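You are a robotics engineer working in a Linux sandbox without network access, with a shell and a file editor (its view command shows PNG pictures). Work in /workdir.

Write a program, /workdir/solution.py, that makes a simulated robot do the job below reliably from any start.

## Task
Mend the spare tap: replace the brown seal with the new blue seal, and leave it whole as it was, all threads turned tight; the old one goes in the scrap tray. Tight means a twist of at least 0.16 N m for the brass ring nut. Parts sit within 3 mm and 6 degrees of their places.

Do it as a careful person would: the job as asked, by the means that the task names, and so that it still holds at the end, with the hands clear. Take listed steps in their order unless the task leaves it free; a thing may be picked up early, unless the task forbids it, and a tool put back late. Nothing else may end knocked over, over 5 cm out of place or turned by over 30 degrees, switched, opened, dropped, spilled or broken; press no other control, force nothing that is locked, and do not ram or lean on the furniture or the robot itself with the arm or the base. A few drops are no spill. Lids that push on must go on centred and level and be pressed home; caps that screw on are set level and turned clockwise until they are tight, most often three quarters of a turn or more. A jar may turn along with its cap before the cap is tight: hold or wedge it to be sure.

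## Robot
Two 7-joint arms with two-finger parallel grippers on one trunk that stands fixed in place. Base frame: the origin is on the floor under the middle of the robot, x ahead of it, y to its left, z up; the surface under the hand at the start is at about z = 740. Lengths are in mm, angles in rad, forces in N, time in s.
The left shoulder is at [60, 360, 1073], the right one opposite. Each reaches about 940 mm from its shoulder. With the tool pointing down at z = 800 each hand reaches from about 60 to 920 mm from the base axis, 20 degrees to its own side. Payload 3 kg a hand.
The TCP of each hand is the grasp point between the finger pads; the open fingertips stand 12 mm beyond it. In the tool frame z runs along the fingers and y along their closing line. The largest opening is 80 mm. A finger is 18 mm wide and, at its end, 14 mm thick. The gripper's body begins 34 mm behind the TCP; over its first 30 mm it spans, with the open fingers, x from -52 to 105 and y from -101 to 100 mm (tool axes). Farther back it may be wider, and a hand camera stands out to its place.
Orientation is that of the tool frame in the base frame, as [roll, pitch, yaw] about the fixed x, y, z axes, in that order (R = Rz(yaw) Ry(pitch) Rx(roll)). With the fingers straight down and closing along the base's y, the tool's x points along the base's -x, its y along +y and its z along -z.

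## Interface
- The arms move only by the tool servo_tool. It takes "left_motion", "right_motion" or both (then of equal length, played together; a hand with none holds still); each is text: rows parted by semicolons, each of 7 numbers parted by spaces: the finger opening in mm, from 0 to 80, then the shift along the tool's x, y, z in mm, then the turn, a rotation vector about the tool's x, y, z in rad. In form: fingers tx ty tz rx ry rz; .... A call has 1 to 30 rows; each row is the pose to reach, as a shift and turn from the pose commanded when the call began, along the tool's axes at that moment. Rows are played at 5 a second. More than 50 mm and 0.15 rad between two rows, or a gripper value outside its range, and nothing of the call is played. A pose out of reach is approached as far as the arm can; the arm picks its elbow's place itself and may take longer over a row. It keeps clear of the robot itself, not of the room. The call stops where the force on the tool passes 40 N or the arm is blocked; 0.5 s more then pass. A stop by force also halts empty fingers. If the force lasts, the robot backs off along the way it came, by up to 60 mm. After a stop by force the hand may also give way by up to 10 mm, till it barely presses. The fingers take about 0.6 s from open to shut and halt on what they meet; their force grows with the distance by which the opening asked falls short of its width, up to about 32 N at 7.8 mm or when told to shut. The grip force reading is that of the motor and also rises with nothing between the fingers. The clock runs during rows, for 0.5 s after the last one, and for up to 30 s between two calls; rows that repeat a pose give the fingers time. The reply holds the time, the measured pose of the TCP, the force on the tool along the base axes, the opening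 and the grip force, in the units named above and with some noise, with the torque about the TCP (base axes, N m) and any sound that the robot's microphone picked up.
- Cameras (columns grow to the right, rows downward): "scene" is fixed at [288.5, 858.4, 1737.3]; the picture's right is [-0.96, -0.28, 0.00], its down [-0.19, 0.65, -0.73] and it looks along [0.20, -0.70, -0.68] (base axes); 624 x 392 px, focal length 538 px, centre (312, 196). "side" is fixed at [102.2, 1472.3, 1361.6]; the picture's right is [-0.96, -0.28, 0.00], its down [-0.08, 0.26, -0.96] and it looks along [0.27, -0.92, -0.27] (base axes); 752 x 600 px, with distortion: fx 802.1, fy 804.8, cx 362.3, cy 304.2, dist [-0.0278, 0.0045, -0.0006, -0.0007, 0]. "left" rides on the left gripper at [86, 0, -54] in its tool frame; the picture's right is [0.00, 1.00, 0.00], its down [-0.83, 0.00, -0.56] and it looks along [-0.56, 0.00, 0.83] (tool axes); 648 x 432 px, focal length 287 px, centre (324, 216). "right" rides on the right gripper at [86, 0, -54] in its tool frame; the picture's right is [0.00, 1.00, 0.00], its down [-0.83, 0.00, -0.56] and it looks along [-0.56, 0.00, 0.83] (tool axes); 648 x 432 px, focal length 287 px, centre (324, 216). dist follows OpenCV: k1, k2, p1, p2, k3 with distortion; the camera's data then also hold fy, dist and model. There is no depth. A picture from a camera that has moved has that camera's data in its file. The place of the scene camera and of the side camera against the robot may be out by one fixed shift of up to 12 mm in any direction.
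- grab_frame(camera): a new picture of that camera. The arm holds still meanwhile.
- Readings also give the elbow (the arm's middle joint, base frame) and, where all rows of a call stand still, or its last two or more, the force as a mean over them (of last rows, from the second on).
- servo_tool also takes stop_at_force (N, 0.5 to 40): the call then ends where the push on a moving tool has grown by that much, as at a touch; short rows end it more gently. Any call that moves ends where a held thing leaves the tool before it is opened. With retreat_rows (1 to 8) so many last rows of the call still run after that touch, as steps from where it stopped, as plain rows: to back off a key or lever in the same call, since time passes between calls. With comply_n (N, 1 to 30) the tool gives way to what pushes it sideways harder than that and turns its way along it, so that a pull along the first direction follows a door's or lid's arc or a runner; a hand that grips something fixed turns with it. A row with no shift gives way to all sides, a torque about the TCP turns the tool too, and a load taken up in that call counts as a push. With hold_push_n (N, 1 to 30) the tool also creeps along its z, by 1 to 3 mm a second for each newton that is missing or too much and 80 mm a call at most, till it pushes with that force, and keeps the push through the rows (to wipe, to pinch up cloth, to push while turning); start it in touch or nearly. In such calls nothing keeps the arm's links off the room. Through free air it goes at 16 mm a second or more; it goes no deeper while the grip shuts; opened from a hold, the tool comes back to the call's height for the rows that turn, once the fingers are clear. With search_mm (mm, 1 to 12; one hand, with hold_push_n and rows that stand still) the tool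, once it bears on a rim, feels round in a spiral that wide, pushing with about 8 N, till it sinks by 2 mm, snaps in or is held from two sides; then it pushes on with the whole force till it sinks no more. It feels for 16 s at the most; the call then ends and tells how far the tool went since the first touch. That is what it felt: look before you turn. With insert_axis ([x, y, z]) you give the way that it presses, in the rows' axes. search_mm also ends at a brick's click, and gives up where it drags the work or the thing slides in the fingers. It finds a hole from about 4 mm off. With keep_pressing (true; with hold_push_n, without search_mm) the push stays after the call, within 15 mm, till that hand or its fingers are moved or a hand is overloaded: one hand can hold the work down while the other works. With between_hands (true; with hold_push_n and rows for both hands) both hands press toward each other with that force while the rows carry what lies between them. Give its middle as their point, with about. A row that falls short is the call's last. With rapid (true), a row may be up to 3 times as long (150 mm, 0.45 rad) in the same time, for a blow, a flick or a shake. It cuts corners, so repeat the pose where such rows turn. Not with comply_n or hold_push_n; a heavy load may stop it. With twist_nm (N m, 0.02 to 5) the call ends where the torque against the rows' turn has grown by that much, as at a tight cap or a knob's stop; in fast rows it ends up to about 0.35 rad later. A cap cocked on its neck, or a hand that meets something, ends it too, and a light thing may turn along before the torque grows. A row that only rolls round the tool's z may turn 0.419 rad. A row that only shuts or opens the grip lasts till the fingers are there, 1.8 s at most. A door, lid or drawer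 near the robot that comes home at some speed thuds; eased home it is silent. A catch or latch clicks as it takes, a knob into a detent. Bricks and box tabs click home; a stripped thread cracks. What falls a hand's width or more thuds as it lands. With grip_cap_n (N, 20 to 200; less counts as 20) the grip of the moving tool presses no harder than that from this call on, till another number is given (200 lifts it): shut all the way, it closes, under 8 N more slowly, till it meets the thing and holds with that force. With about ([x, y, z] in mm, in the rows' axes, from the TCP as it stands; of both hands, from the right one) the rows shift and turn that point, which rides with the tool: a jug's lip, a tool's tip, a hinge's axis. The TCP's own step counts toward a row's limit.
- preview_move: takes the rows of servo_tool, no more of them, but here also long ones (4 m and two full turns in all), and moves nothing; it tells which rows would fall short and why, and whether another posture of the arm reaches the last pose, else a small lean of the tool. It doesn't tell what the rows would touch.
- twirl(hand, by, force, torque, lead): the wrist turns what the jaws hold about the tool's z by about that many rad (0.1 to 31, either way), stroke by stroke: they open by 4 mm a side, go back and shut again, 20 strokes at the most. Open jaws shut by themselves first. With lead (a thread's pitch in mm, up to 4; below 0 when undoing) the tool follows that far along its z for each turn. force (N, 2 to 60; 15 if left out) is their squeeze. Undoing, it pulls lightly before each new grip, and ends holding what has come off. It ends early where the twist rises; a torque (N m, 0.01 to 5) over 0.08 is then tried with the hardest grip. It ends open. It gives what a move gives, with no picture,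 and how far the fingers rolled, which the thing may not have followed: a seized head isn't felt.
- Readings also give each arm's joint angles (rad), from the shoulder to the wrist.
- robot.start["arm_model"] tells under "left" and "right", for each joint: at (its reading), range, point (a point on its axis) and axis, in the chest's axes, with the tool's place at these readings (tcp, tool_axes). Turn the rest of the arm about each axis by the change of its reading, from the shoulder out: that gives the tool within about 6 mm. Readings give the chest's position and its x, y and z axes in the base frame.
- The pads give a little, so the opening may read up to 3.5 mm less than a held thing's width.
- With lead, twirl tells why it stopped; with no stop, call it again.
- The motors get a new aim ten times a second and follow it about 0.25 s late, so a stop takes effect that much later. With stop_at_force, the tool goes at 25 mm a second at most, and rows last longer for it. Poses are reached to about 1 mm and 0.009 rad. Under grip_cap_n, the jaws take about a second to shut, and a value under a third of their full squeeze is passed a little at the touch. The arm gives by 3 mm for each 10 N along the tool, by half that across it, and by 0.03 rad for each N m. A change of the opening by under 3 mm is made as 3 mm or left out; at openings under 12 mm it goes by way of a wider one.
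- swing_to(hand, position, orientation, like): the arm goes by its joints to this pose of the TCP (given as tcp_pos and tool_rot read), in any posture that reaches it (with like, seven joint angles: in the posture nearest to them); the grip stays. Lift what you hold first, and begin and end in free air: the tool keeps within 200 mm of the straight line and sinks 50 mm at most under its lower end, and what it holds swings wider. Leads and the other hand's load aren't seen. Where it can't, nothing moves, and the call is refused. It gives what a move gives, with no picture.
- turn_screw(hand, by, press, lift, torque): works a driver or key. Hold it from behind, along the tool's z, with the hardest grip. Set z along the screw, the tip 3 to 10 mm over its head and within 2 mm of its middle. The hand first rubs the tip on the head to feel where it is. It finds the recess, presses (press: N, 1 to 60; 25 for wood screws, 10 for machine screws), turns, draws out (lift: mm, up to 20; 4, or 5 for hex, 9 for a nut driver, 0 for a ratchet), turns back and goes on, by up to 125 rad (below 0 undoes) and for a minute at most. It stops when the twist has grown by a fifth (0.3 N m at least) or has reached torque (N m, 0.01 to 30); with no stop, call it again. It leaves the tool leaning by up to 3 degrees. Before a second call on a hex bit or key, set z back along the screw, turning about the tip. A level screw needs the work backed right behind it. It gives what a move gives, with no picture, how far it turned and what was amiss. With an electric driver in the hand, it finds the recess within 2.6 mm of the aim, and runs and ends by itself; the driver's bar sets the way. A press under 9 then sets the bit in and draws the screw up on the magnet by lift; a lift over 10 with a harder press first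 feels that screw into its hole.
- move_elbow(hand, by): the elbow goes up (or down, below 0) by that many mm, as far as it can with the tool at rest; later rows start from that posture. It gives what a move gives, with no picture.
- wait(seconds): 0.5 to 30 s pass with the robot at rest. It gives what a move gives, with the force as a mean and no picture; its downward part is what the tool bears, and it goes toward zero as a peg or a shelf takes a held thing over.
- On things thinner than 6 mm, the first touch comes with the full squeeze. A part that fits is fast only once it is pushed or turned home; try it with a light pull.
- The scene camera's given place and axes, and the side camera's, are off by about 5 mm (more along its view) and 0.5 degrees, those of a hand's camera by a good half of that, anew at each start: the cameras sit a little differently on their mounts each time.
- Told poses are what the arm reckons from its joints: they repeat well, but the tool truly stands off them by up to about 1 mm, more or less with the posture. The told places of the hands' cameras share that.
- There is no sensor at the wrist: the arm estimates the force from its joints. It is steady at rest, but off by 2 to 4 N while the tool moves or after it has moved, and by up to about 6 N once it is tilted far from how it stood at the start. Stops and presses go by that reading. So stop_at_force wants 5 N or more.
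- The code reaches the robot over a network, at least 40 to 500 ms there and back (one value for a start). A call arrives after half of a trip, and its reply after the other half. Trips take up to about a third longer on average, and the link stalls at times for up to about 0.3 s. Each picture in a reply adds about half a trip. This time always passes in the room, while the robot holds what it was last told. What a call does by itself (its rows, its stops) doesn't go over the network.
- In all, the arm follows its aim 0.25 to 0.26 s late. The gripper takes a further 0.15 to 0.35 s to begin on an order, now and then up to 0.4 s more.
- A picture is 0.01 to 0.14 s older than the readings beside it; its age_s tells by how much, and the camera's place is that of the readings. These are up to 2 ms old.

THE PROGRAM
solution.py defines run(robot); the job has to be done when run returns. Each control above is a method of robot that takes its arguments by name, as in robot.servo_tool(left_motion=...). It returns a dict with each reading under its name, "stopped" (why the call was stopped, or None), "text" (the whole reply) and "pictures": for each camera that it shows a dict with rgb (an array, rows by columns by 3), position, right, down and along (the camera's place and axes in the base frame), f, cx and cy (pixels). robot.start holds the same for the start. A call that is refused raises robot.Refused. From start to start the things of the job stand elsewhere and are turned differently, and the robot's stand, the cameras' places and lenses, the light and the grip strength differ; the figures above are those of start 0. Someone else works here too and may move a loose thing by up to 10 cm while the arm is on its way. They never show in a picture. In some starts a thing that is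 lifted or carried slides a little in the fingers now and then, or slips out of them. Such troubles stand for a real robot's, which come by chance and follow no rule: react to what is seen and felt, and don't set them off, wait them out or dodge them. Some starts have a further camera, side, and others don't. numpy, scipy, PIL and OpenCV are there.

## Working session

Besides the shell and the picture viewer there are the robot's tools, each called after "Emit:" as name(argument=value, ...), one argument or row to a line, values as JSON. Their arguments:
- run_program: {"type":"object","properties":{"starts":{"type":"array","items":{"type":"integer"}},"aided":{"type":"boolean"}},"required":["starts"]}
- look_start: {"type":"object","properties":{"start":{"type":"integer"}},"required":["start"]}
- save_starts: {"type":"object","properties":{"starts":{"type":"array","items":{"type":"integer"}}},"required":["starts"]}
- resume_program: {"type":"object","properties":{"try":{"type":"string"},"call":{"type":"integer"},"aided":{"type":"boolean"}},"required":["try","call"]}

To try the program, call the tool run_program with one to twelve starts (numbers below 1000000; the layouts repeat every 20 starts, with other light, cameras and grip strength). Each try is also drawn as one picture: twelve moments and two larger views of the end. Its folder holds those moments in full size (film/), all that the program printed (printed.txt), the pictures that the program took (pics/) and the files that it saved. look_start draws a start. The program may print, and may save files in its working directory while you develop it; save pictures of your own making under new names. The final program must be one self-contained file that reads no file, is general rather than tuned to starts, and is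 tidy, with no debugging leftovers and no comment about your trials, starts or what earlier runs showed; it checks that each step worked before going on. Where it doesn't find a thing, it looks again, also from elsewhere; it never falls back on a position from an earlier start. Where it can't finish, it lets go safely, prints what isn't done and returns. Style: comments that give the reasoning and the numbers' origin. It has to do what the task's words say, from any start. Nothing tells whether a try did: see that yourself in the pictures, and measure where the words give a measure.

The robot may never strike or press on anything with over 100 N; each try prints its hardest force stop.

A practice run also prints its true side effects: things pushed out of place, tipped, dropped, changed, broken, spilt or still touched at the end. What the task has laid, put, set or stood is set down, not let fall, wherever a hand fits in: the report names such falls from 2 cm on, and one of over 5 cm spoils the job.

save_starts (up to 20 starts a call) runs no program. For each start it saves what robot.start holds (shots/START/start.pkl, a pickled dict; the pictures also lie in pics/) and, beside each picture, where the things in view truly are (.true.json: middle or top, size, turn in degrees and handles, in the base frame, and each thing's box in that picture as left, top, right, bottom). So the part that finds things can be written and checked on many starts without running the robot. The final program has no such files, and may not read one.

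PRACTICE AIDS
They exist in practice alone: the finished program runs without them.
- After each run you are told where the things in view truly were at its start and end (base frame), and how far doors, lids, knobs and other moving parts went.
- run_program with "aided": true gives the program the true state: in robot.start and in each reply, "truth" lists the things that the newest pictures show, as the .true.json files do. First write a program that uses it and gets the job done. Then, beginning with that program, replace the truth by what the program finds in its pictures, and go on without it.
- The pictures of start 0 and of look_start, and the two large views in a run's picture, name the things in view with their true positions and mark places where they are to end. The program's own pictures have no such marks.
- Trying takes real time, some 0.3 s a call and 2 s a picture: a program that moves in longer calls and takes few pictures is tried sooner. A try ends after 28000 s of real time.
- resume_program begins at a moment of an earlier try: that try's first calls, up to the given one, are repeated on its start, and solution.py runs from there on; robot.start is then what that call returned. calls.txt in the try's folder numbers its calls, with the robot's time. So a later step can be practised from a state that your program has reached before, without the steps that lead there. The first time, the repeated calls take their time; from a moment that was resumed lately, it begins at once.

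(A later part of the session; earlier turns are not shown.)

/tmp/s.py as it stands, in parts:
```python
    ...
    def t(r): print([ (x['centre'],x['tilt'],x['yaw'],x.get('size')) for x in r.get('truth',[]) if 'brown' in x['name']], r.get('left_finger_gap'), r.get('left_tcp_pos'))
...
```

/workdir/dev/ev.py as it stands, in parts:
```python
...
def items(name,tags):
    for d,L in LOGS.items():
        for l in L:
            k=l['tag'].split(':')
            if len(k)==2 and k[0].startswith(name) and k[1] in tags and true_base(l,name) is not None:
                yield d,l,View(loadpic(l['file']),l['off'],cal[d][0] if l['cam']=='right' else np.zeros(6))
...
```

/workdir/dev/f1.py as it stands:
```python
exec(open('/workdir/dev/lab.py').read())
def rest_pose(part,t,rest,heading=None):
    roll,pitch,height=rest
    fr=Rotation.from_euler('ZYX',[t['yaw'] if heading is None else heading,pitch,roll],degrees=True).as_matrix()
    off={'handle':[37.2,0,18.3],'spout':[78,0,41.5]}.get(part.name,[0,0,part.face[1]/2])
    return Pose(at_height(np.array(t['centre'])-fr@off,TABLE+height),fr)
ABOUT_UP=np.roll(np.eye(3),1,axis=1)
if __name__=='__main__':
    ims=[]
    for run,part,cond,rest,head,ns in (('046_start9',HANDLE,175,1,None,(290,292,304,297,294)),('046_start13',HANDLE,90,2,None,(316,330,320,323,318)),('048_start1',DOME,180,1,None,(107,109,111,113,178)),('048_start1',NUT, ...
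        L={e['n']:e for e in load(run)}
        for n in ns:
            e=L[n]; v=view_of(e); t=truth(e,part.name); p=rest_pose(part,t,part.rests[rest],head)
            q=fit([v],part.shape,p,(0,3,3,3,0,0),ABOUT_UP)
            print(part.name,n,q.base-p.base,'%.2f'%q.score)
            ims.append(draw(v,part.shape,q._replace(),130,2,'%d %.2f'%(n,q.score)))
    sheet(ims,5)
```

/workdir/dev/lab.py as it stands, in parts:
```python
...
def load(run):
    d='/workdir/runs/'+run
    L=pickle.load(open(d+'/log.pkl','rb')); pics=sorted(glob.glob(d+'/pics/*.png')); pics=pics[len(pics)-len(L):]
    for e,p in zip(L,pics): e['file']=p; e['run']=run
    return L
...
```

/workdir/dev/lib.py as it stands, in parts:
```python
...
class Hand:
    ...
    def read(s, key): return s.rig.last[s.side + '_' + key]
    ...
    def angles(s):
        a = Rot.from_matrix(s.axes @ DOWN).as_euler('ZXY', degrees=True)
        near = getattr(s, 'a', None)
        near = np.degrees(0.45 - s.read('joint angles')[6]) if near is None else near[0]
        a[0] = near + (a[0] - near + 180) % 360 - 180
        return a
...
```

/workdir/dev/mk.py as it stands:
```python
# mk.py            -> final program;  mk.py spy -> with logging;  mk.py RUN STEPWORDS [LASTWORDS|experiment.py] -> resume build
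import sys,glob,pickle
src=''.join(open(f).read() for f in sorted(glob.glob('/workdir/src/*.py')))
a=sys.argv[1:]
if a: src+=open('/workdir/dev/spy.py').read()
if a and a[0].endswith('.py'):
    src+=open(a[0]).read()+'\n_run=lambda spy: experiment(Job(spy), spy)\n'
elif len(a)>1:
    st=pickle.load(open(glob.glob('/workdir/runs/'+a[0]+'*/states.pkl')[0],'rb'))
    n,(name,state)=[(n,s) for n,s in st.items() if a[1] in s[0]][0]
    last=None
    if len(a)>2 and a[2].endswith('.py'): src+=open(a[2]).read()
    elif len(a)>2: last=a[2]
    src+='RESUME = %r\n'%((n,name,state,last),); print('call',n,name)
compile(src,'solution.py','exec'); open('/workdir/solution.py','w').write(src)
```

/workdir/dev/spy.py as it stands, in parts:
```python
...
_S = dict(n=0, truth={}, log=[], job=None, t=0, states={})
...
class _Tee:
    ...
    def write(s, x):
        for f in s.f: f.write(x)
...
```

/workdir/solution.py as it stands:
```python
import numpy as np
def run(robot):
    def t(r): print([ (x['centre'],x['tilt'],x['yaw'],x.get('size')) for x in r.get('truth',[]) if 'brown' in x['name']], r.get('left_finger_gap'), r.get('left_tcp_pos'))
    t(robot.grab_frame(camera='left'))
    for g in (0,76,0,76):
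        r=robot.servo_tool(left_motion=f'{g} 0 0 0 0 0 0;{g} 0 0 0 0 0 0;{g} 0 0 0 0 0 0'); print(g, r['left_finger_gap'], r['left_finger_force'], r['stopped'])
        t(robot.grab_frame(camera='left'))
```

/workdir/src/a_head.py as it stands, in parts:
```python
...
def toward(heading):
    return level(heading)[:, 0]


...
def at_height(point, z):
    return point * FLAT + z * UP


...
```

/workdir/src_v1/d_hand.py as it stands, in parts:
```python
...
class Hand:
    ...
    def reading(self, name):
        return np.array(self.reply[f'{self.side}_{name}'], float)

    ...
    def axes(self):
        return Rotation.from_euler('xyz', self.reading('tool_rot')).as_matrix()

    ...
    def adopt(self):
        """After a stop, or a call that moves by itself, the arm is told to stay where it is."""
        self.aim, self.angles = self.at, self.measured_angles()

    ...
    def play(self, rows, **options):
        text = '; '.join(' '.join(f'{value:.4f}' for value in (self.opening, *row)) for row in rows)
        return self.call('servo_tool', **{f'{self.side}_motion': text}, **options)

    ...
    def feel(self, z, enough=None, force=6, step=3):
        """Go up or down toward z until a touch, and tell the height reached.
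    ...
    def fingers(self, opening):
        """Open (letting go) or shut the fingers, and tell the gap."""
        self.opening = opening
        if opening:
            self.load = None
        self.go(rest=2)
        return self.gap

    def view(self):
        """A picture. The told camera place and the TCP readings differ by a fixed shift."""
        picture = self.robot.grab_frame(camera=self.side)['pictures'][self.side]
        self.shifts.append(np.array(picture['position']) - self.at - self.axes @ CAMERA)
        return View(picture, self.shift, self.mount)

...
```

View /tmp/m.png

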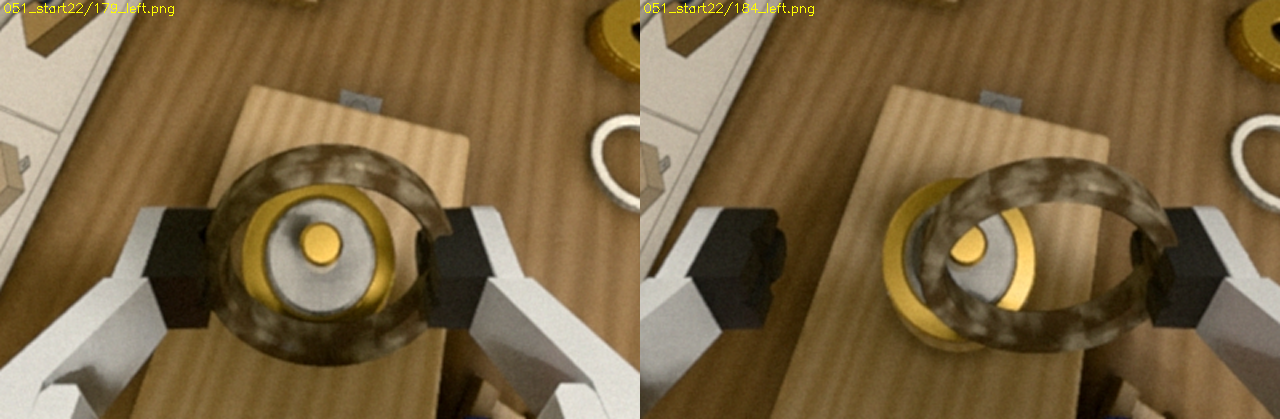

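```bash
cd /workdir; grep -n -i "grip_cap\|gap=4[0-9]\|gap=3[0-9]\|(4[0-9])\|(3[0-9])" dev/e*.py dev/x*.py dev/v0.py dev/p1.py | cut -c1-170 | head -40; grep -l -i "seal" runs/0[0-3]*/printed.txt | head -30
```

```text
dev/e21.py:3:    L.gap=47.5
dev/e26.py:12:    L.to_z(755); L.grip(44); L.by([0,0,10],step=10);  tryit(lambda: L.grip(0)); st('shut in air')
dev/e29.py:12:        L.go(c-UP*8+f*1,step=4,stop_at_force=6); L.go(gap=gp,rest=5,grip_cap_n=cap)
dev/e29.py:28:        L.to_z(850-o[2],step=3,stop_at_force=5); L.go(gap=60,rest=3,grip_cap_n=200); L.resync()
dev/e9.py:9:    R.move(gap=45, hold=3); R.rel([0,0,110]); r=robot.grab_frame(camera='right'); truth(r,'swivel')
dev/p1.py:44:    R.go(gp + UP * 940, sy, 0, 0, gap=45); R.pic('swivel:above')
dev/p1.py:52:    R.grip(45); R.by([0, 0, 70]); R.pic('swivel:parked'); print('   parked', g.c('swivel') - peg, g.tr('swivel')['yaw'], g.tr('swivel')['tilt'])
dev/p1.py:89:    R.go(tap + [0, -100, 960], tilt=0); R.go(pp + UP * 950, 200, 0, gap=45); R.pic('swivel:search'); print('   found', g.c('swivel') - peg, g.tr('swivel')['y
dev/p1.py:95:    R.grip(45); R.to_z(940); R.pic('swivel:done'); print('   spout', g.c('swivel') - tap, g.tr('swivel')['yaw'], g.tr('swivel')['tilt'])
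runs/003_start0/printed.txt
runs/009_start0/printed.txt
runs/011_start0/printed.txt
runs/012_start0/printed.txt
runs/022_start1/printed.txt
runs/023_start1/printed.txt
runs/035_start2/printed.txt
runs/036_start2/printed.txt
```

```bash
cd /workdir; cat dev/e29.py | cut -c1-220; cut -c1-170 runs/036_start2/printed.txt | head -40
```

```text
def run(robot):
    g = Rig(robot); L, R = g.L, g.R
    name='brown'
    def off():
        L.pic('x'); t=g.tr(name); return np.array(t['centre'])-L.at, t['tilt']
    def tryit(f):
        try: f()
        except Dropped: print('dropped?')
    tap=np.array([685,-50,0.]); f=heading(285); L.gap=60
    for th,stp,gp,cap in VARS:
        L.go(tilt=60); off(); c=g.c(name)
        L.go(c-UP*8+f*1,step=4,stop_at_force=6); L.go(gap=gp,rest=5,grip_cap_n=cap)
        L.by(UP*8+f*1,step=4)
        o0,t0=off()
        if th!=60:
            L.go(tap+UP*868,tilt=th,turn=5)
        else: L.go(tap-5*f+UP*862)
        o1,t1=off()
        if gp==0: tryit(lambda: L.to_z(902,step=stp))
        else:
            u=attitude(L.a).T@UP
            L.play([[gp,*(u*12),0,0,0],[gp,*(u*24),0,0,0],[0,*(u*36),0,0,0],[0,*(u*44),0,0,0],[0,*(u*44),0,0,0]]); L.gap=0; L.sync()
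        L.go(rest=2)
        o2,t2=off()
        print((th,stp,gp,cap),'grip',o0,t0,'before',o1,t1,'after',o2,t2,'slide %.1f'%(o1[2]-o2[2]),L.read('finger_gap'))
        if L.read('finger_gap')<15: return
        L.go(tilt=60); o,t=off(); L.go(tap-7*f-o*[1,1,0]+UP*L.p[2]); L.to_z(872-o[2],step=4); L.go(rest=4); o,t=off(); print('     back',o,t)
        L.to_z(850-o[2],step=3,stop_at_force=5); L.go(gap=60,rest=3,grip_cap_n=200); L.resync()
yaw -30
blue [ 602. -139.  756.] 0
grip         t=312 [ 601.9 -138.9  765. ] [-30.     0.09   0.17] F [-0.7  0.2  3.1] gap 22.5 35.3  
   blue seal grip     in hand [-0.5   1.33  9.  ] tilt 0 yaw -109.0 gap 22.5 35.3
   blue seal lifted   in hand [-0.2   0.46  9.5 ] tilt 0 yaw -109.0 gap 22.5 35.6
   blue seal carried  in hand [0.3 0.1 8.9] tilt 0 yaw -168.0 gap 22.5 35.2
   blue seal round    in hand [0.9 0.2 8.8] tilt 0 yaw -169.0 gap 49.0 35.0
down         t=324 [ 685.1 -200.   854.8] [-90.22   0.02   0.  ] F [0.2 1.5 1.1] gap 49.0 35.1  
   blue seal down     in hand [ 1.  -0.1  8.8] tilt 0 yaw -169.0 gap 49.0 35.1
OFF [ 0.2  -1.19  3.24] t=330 [ 685.2 -210.   851.3] [-89.89   0.08  68.12] F [-1.6 -0.9 12.8] gap 49.2 35.2  
   blue seal leant    in hand [ 8.4  -0.12  7.5 ] tilt 1 yaw -168.0 gap 49.2 34.6
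seat         t=336 [ 685.2 -209.   803.1] [-90.02  -0.05  59.93] F [ 1.1 -1.3  3.4] gap 49.2 35.1 stopped in row 18 (right hand): the force on the tool changed by as much
   blue [  1.   0. 795.] 0
   found [-75. -27. 791.] -160.0
   swivel  regrip   in hand [-16.04   1.05   1.4 ] tilt 3 yaw -160.0 gap 18.6 34.9
   swivel  lifted2  in hand [-16.53   0.69   1.7 ] tilt 3 yaw -160.0 gap 18.6 35.2
   swivel  back     in hand [-16.95  -1.24   1.8 ] tilt 3 yaw 146.0 gap 18.6 35.2
   swivel  hover    in hand [-16.39  -0.67   1.8 ] tilt 3 yaw 145.0 gap 18.6 35.3
spout down   t=368 [ 632.8 -164.2  871.3] [144.6    0.32  -1.83] F [-0.2  0.5 -0.9] gap 18.6 35.1 stopped in row 13 (right hand): the force on the tool changed by as much
   swivel  seat     in hand [-16.34  -0.9    2.3 ] tilt 4 yaw 145.0 gap 18.6 35.1
```

```bash
cd /workdir; cat > dev/x3.py <<'E'

def experiment(job, robot):
    hand = job.left; hand.adopt(); hand.angles[0] = 105
    def T(tag):
        hand.view(); t = [v for k, v in _S['truth'].items() if 'brown' in k][0]
        print(tag, 'gap', hand.gap, 'force', hand.reading('finger_force'), 'in hand', hand.axes.T @ (np.array(t['centre']) - hand.at), 'z', t['centre'][2], 'tilt', t['tilt'], hand.reply['stopped'])
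    def shut(g): hand.opening = g; hand.go(rest=3)
    axis = hand.at * FLAT
    for g in (46, 43, 40, 35):
        hand.opening = 70; hand.go(rest=3); hand.go(at_height(axis, 806.5), step=6)
        shut(g); T('%d shut' % g)
        hand.go(at_height(axis, 870), step=6); T('on stem')
        ok = hand.go(at_height(axis, 905), step=4); T('off')
        hand.go(rest=8); T('later')
        hand.go(at_height(axis, 875), step=4, stop_at_force=6); T('back')
        hand.opening = 70; hand.go(rest=3)
        break
E
python dev/mk.py 050_start22 "brown seal" dev/x3.py
```

```text
call 128 put the brown seal in the scrap tray
```

Emit:
resume_program(
  try="050_start22",
  call=134,
  aided=true,
)

```text
start 22: the program ran to its end; ended at 300 s after 14 calls; force stops 0; side effects: none; picture: runs/052_start22/film.png
truly, at the start (base frame, mm): foot gasket middle [685.0, -200.0, 777.0], turned -90.0 degrees; foot flange middle [685.0, -200.0, 785.0], turned -90.0 degrees; blue seal middle [602.0, -139.0, 756.0], turned -109.0 degrees; swivel spout middle [621.0, -155.0, 839.0], turned 145.0 degrees; slip ring middle [685.0, -199.0, 840.0], turned -90.0 degrees; dome cover middle [685.0, -200.0, 856.0], turned -90.0 degrees; chrome handle middle [685.0, -237.0, 887.0], turned -90.0 degrees; brown seal middle [685.0, -200.0, 795.0], turned -90.0 degrees; scrap top [755.0, 10.0, 744.0], turned -90.0 degrees; swan neck spout middle [675.0, 280.0, 810.0], turned -90.0 degrees; blue knob middle [575.0, 290.0, 753.0], turned -90.0 degrees; clear housing middle [565.0, 380.0, 804.0], turned -90.0 degrees; clear housing middle [665.0, 380.0, 804.0], turned -90.0 degrees; ring rest middle [625.0, -73.0, 746.0], turned -109.0 degrees; scrap tray middle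 [755.0, 10.0, 751.0], turned -90.0 degrees; clear housing middle [765.0, 380.0, 804.0], turned -90.0 degrees
truly, at the end (base frame, mm): foot gasket middle [685.0, -200.0, 777.0], turned -88.0 degrees; foot flange middle [685.0, -200.0, 785.0], turned -87.0 degrees; blue seal middle [602.0, -139.0, 756.0], turned -109.0 degrees; swivel spout middle [691.0, -407.0, 791.0], turned -160.0 degrees; slip ring middle [535.0, -295.0, 744.0], turned -135.0 degrees; valve cartridge middle [685.0, -200.0, 853.0], turned -90.0 degrees; brass ring nut middle [535.0, -370.0, 748.0], turned -105.0 degrees; dome cover middle [535.0, -445.0, 752.0], turned -145.0 degrees; chrome handle middle [535.0, -557.0, 758.0], turned -90.0 degrees; brown seal middle [676.0, -201.0, 852.0], turned -86.0 degrees; scrap top [755.0, 10.0, 744.0], turned -90.0 degrees; ring rest middle [625.0, -73.0, 746.0], turned -109.0 degrees; leaflet middle [926.0, -227.0, 873.0], turned -89.0 degrees; scrap tray middle [755.0, 10.0, 751.0], turned -90.0 degrees
46 shut gap 49.6 force 11.3 in hand [-6.9  0.2 11. ] z 795.0 tilt 0 None
on stem gap 49.6 force 10.7 in hand [-6.  -0.2 10.5] z 859.0 tilt 0 None
off gap 45.9 force 0.1 in hand [-70.7   9.1  47. ] z 852.0 tilt 43 None
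later gap 45.9 force 0.1 in hand [-70.4   9.2  46.9] z 852.0 tilt 43 None
back gap 45.9 force 0.0 in hand [-45.6   8.9  32.4] z 852.0 tilt 43 None
t=300 calls=142
```

```bash
cd /workdir; cat > dev/x3.py <<'E'

def experiment(job, robot):
    hand = job.left; hand.adopt(); hand.angles[0] = 105
    def T(tag):
        st = hand.reply['stopped']; hand.view(); t = [v for k, v in _S['truth'].items() if 'brown' in k][0]
        print(tag, 'gap', hand.gap, 'force', hand.reading('finger_force'), 'in hand', hand.axes.T @ (np.array(t['centre']) - hand.at), 'z', t['centre'][2], 'tilt', t['tilt'], st and st[:60])
    def shut(g): hand.opening = g; hand.go(rest=3)
    axis = job.tap; back = toward(105)
    for g in (43, 40, 40, 36, 36, 30):
        shut(g); T('%d shut' % g)
        hand.go(at_height(axis + 6 * back, POST_TOP + 9), step=4)
        hand.go(at_height(hand.aim, STEM_TOP + 22), step=4); T('  off')
        hand.go(hand.aim + 60 * UP); hand.go(hand.aim - 60 * UP); T('  later')
        hand.go(at_height(axis + 6 * back, POST_TOP + 9), step=4, stop_at_force=6); T('  back')
        hand.go(at_height(axis + 9 * back, POST_TOP - 3), step=4, stop_at_force=5)
        hand.opening = 60; hand.go(rest=3); hand.go(at_height(axis + 9 * back, POST_TOP - 6), step=4)
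E
python dev/mk.py 050_start22 "brown seal" dev/x3.py
```

```text
call 128 put the brown seal in the scrap tray
```

Emit:
resume_program(
  try="050_start22",
  call=141,
  aided=true,
)

```text
start 22: the program ran to its end; ended at 401 s after 82 calls; force stops 0; side effects: none; picture: runs/053_start22/film.png
truly, at the start (base frame, mm): foot gasket middle [685.0, -200.0, 777.0], turned -90.0 degrees; foot flange middle [685.0, -200.0, 785.0], turned -90.0 degrees; blue seal middle [602.0, -139.0, 756.0], turned -109.0 degrees; swivel spout middle [621.0, -155.0, 839.0], turned 145.0 degrees; slip ring middle [685.0, -199.0, 840.0], turned -90.0 degrees; dome cover middle [685.0, -200.0, 856.0], turned -90.0 degrees; chrome handle middle [685.0, -237.0, 887.0], turned -90.0 degrees; brown seal middle [685.0, -200.0, 795.0], turned -90.0 degrees; scrap top [755.0, 10.0, 744.0], turned -90.0 degrees; swan neck spout middle [675.0, 280.0, 810.0], turned -90.0 degrees; blue knob middle [575.0, 290.0, 753.0], turned -90.0 degrees; clear housing middle [565.0, 380.0, 804.0], turned -90.0 degrees; clear housing middle [665.0, 380.0, 804.0], turned -90.0 degrees; ring rest middle [625.0, -73.0, 746.0], turned -109.0 degrees; scrap tray middle [755.0, 10.0, 751.0], turned -90.0 degrees; clear housing middle [765.0, 380.0, 804.0], turned -90.0 degrees
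truly, at the end (base frame, mm): foot gasket middle [685.0, -200.0, 777.0], turned -89.0 degrees; foot flange middle [685.0, -200.0, 785.0], turned -89.0 degrees; blue seal middle [602.0, -139.0, 756.0], turned -109.0 degrees; swivel spout middle [691.0, -407.0, 791.0], turned -160.0 degrees; slip ring middle [535.0, -295.0, 744.0], turned -135.0 degrees; valve cartridge middle [685.0, -200.0, 853.0], turned -91.0 degrees; brass ring nut middle [535.0, -370.0, 748.0], turned -105.0 degrees; dome cover middle [535.0, -445.0, 752.0], turned -145.0 degrees; chrome handle middle [535.0, -557.0, 758.0], turned -90.0 degrees; brown seal middle [688.0, -211.0, 853.0], turned -72.0 degrees; scrap top [755.0, 10.0, 744.0], turned -90.0 degrees; ring rest middle [625.0, -73.0, 746.0], turned -109.0 degrees; leaflet middle [926.0, -227.0, 873.0], turned -89.0 degrees; scrap tray middle [755.0, 10.0, 751.0], turned -90.0 degrees
43 shut gap 50.2 force 21.9 in hand [ 5.1  0.2 -0.2] z 853.0 tilt 40 None
  off gap 42.2 force 0.4 in hand [-7.7 -0.7  7.8] z 917.0 tilt 40 None
  later gap 42.2 force 0.5 in hand [-8.6 -0.4  7. ] z 917.0 tilt 40 None
  back gap 48.0 force 17.1 in hand [-7.4 -0.7  7. ] z 876.0 tilt 39 None
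40 shut gap 49.6 force 28.1 in hand [ 5.1 -0.4  5.3] z 852.0 tilt 46 None
  off gap 40.0 force 1.0 in hand [-5.1 -0.5 11. ] z 921.0 tilt 45 None
  later gap 40.0 force 0.4 in hand [-4.4  0.6 10.7] z 921.0 tilt 45 None
  back gap 45.0 force 15.7 in hand [-5.5  0.1 11.5] z 879.0 tilt 48 None
40 shut gap 40.3 force 0.0 in hand [15.3  3.6 25.4] z 852.0 tilt 39 None
  off gap 40.3 force 0.0 in hand [-33.4   0.5  51.8] z 853.0 tilt 32 None
  later gap 40.3 force 0.0 in hand [-33.4   1.   52. ] z 853.0 tilt 32 None
  back gap 40.3 force 0.0 in hand [ 1.9  0.9 30.9] z 853.0 tilt 32 None
36 shut gap 38.4 force 5.5 in hand [17.4  0.7 26.4] z 853.0 tilt 32 None
  off gap 36.3 force 0.0 in hand [-49.2   0.5  56.8] z 852.0 tilt 38 None
  later gap 36.3 force 0.1 in hand [-50.8   0.5  56.4] z 852.0 tilt 38 None
  back gap 36.3 force 0.1 in hand [-13.9  -0.6  35.9] z 852.0 tilt 38 None
36 shut gap 36.3 force 0.1 in hand [ 0.7  0.3 31.2] z 852.0 tilt 38 None
  off gap 36.3 force 0.1 in hand [-48.9   0.4  56.5] z 852.0 tilt 38 None
  later gap 36.3 force 0.0 in hand [-49.5   0.7  56.3] z 852.0 tilt 38 None
  back gap 36.3 force 0.0 in hand [-13.8  -0.3  35.4] z 852.0 tilt 38 None
30 shut gap 32.9 force 8.7 in hand [ 2.1 -0.  31.8] z 853.0 tilt 32 None
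  off gap 29.8 force 0.0 in hand [-60.7  -0.1  61.2] z 853.0 tilt 32 None
  later gap 29.8 force 0.0 in hand [-61.7  -0.7  61.6] z 853.0 tilt 32 None
  back gap 29.8 force 0.1 in hand [-25.6  -0.2  40.9] z 853.0 tilt 32 None
t=400 calls=210
```

```bash
cd /workdir; cat > dev/x3.py <<'E'

def experiment(job, robot):
    hand = job.left; hand.adopt(); hand.angles[0] = 105
    def T():
        hand.view(); t = [v for k, v in _S['truth'].items() if 'brown' in k][0]
        return np.array(t['centre'], float), t['tilt']
    axis = job.tap; back = toward(105)
    for step in (12, 20, 8, 4, 12, 20, 8, 4, 12, 20, 8, 4, 12, 20, 8, 4):
        hand.opening = 0; hand.go(rest=3); c0, _ = T(); o0 = c0 - hand.at
        if hand.gap < 45: print('lost', c0 - axis); break
        hand.go(at_height(axis + 6 * back, POST_TOP + 9), step=4)
        way = hand.axes.T @ UP
        n = int(np.ceil(48 / step))
        st = hand.play([[*way * step * (k + 1), 0, 0, 0] for k in range(n)]); g = hand.gap; z = hand.at[2]; hand.adopt()
        hand.go(at_height(hand.aim, 920), rest=1); c, tilt = T(); o = c - hand.at
        line = 'step %d %s gap %.1f z %.0f -> %.1f slide %.1f in hand %s tilt %d' % (step, 'STOP' if st else '    ', g, z, hand.gap, o0[2] - o[2], hand.axes.T @ o, tilt)
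        if not 20 < hand.gap < 26: print(line); break
        hand.go(at_height(axis + 4 * back - o, 920)); hand.go(at_height(hand.aim, 872 - o[2]), step=4); st = hand.reply['stopped']; hand.go(rest=4)
        print(line, '| back', 'STOP' if st else '', hand.gap)
        hand.go(at_height(axis + 8 * back - o, 872 - o[2]), step=4)
        hand.go(at_height(hand.aim, 855 - o[2]), step=3, stop_at_force=5)
        hand.opening = 60; hand.go(rest=3); c, tilt = T()
        hand.go(at_height(c, POST_TOP - 6), step=4)
E
python dev/mk.py 050_start22 "brown seal" dev/x3.py
```

```text
call 128 put the brown seal in the scrap tray
```

Emit:
resume_program(
  try="050_start22",
  call=141,
  aided=true,
)

```text
start 22: the program ran to its end; ended at 317 s after 20 calls; force stops 2, the hardest at 40 N; side effects: mt worn is still touched; mt worn does not stay where it was left; picture: runs/054_start22/film.png
truly, at the start (base frame, mm): foot gasket middle [685.0, -200.0, 777.0], turned -90.0 degrees; foot flange middle [685.0, -200.0, 785.0], turned -90.0 degrees; blue seal middle [602.0, -139.0, 756.0], turned -109.0 degrees; swivel spout middle [621.0, -155.0, 839.0], turned 145.0 degrees; slip ring middle [685.0, -199.0, 840.0], turned -90.0 degrees; dome cover middle [685.0, -200.0, 856.0], turned -90.0 degrees; chrome handle middle [685.0, -237.0, 887.0], turned -90.0 degrees; brown seal middle [685.0, -200.0, 795.0], turned -90.0 degrees; scrap top [755.0, 10.0, 744.0], turned -90.0 degrees; swan neck spout middle [675.0, 280.0, 810.0], turned -90.0 degrees; blue knob middle [575.0, 290.0, 753.0], turned -90.0 degrees; clear housing middle [565.0, 380.0, 804.0], turned -90.0 degrees; clear housing middle [665.0, 380.0, 804.0], turned -90.0 degrees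; ring rest middle [625.0, -73.0, 746.0], turned -109.0 degrees; scrap tray middle [755.0, 10.0, 751.0], turned -90.0 degrees; clear housing middle [765.0, 380.0, 804.0], turned -90.0 degrees
truly, at the end (base frame, mm): foot gasket middle [685.0, -200.0, 777.0], turned -89.0 degrees; foot flange middle [685.0, -200.0, 785.0], turned -89.0 degrees; blue seal middle [602.0, -139.0, 756.0], turned -109.0 degrees; swivel spout middle [691.0, -407.0, 791.0], turned -160.0 degrees; slip ring middle [535.0, -295.0, 744.0], turned -135.0 degrees; valve cartridge middle [685.0, -200.0, 853.0], turned -93.0 degrees; brass ring nut middle [535.0, -370.0, 748.0], turned -105.0 degrees; dome cover middle [535.0, -445.0, 752.0], turned -145.0 degrees; chrome handle middle [535.0, -557.0, 758.0], turned -90.0 degrees; brown seal middle [679.0, -193.0, 921.0], turned -96.0 degrees; scrap top [755.0, 10.0, 744.0], turned -90.0 degrees; ring rest middle [625.0, -73.0, 746.0], turned -109.0 degrees; leaflet middle [926.0, -227.0, 873.0], turned -89.0 degrees; scrap tray middle [755.0, 10.0, 751.0], turned -90.0 degrees
step 12      gap 23.6 z 912 -> 23.6 slide 8.5 in hand [-2.6 -0.2  3.5] tilt 40 | back  39.1
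step 20 STOP gap 42.5 z 869 -> 42.2 slide -0.4 in hand [ 0.9  1.9 -1.9] tilt 47
t=317 calls=148
```

```bash
cd /workdir; python - <<'E'
s=open('/workdir/dev/x3.py').read()
s=s.replace("(12, 20, 8, 4, 12, 20, 8, 4, 12, 20, 8, 4, 12, 20, 8, 4)","(20, 12, 30) * 6")
a=s.index("        hand.go(at_height(axis + 4 * back - o")
s=s[:a]+'''        print(line)
        hand.go(at_height(axis + 9 * back - o, 920)); hand.go(at_height(hand.aim, 893 - o[2]), step=4)
        hand.opening = 43; hand.go(rest=3); c, tilt = T(); print('      relaxed', hand.gap, hand.axes.T @ (c - hand.at))
        if c[2] > 870: hand.go(at_height(hand.aim, 858 + hand.at[2] - c[2]), step=4, stop_at_force=5)
        hand.opening = 64; hand.go(rest=3); c, tilt = T()
        if c[2] < 830:
            hand.go(at_height(axis + 5 * back, 806.5), step=10); hand.fingers(0)
            hand.go(at_height(axis + 5 * back, POST_TOP + 22), step=6); hand.go(at_height(axis + 13 * back, POST_TOP + 22), step=4)
            hand.feel(POST_TOP + 5, POST_TOP + 20, force=5, step=2); hand.fingers(60); c, tilt = T()
        hand.go(at_height(c, POST_TOP - 6), step=4)
'''
open('/workdir/dev/x3.py','w').write(s)
E
python dev/mk.py 050_start22 "brown seal" dev/x3.py
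```

```text
call 128 put the brown seal in the scrap tray
```

Emit:
resume_program(
  try="050_start22",
  call=141,
  aided=true,
)

```text
start 22: the program ran to its end; ended at 337 s after 32 calls; force stops 2, the hardest at 47 N; side effects: none; picture: runs/055_start22/film.png
truly, at the start (base frame, mm): foot gasket middle [685.0, -200.0, 777.0], turned -90.0 degrees; foot flange middle [685.0, -200.0, 785.0], turned -90.0 degrees; blue seal middle [602.0, -139.0, 756.0], turned -109.0 degrees; swivel spout middle [621.0, -155.0, 839.0], turned 145.0 degrees; slip ring middle [685.0, -199.0, 840.0], turned -90.0 degrees; dome cover middle [685.0, -200.0, 856.0], turned -90.0 degrees; chrome handle middle [685.0, -237.0, 887.0], turned -90.0 degrees; brown seal middle [685.0, -200.0, 795.0], turned -90.0 degrees; scrap top [755.0, 10.0, 744.0], turned -90.0 degrees; swan neck spout middle [675.0, 280.0, 810.0], turned -90.0 degrees; blue knob middle [575.0, 290.0, 753.0], turned -90.0 degrees; clear housing middle [565.0, 380.0, 804.0], turned -90.0 degrees; clear housing middle [665.0, 380.0, 804.0], turned -90.0 degrees; ring rest middle [625.0, -73.0, 746.0], turned -109.0 degrees; scrap tray middle [755.0, 10.0, 751.0], turned -90.0 degrees; clear housing middle [765.0, 380.0, 804.0], turned -90.0 degrees
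truly, at the end (base frame, mm): foot gasket middle [685.0, -200.0, 777.0], turned -89.0 degrees; foot flange middle [685.0, -200.0, 785.0], turned -89.0 degrees; blue seal middle [602.0, -139.0, 756.0], turned -109.0 degrees; swivel spout middle [691.0, -407.0, 791.0], turned -160.0 degrees; slip ring middle [535.0, -295.0, 744.0], turned -135.0 degrees; valve cartridge middle [685.0, -199.0, 853.0], turned -90.0 degrees; brass ring nut middle [535.0, -370.0, 748.0], turned -105.0 degrees; dome cover middle [535.0, -445.0, 752.0], turned -145.0 degrees; chrome handle middle [535.0, -557.0, 758.0], turned -90.0 degrees; brown seal middle [693.0, -197.0, 851.0], turned -89.0 degrees; scrap top [755.0, 10.0, 744.0], turned -90.0 degrees; ring rest middle [625.0, -73.0, 746.0], turned -109.0 degrees; leaflet middle [926.0, -227.0, 873.0], turned -89.0 degrees; scrap tray middle [755.0, 10.0, 751.0], turned -90.0 degrees
step 20      gap 23.2 z 924 -> 23.2 slide 7.7 in hand [-1.6  0.1  3.6] tilt 40
      relaxed 43.4 [-37.9   1.2  21.9]
step 12      gap 23.2 z 913 -> 23.2 slide 9.9 in hand [-5.2 -0.1  3.6] tilt 37
      relaxed 43.4 [-38.6  -5.7  24.6]
step 30 STOP gap 55.5 z 860 -> 38.8 slide 21.7 in hand [-8.9 -8.7 15. ] tilt 46
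t=337 calls=160
```

```bash
cd /workdir; sed -i 's/(200,202,204,206,215)/(200,202,204,206,206)/' dev/f1.py; python dev/f1.py >/dev/null && python - <<'E'
exec(open('/workdir/dev/lab.py').read())
L=load('046_start13'); print([v for k,v in L[-1]['truth'].items() if 'handle' in k])
L=load('048_start1'); print([v for e in L for k,v in e['truth'].items() if 'swivel' in k][-1])
E
```

```text
[{'name': 'chrome handle', 'centre': [674.0, -414.0, 755.0], 'size': [113.0, 38.0, 36.0], 'yaw': -17.0, 'tilt': 90, 'foot_top_z': [729.0, 780.0]}]
{'name': 'swivel spout', 'centre': [368.0, -275.0, 765.0], 'size': [207.0, 51.0, 83.0], 'yaw': 64.0, 'tilt': 17, 'foot_top_z': [695.0, 834.0]}
```

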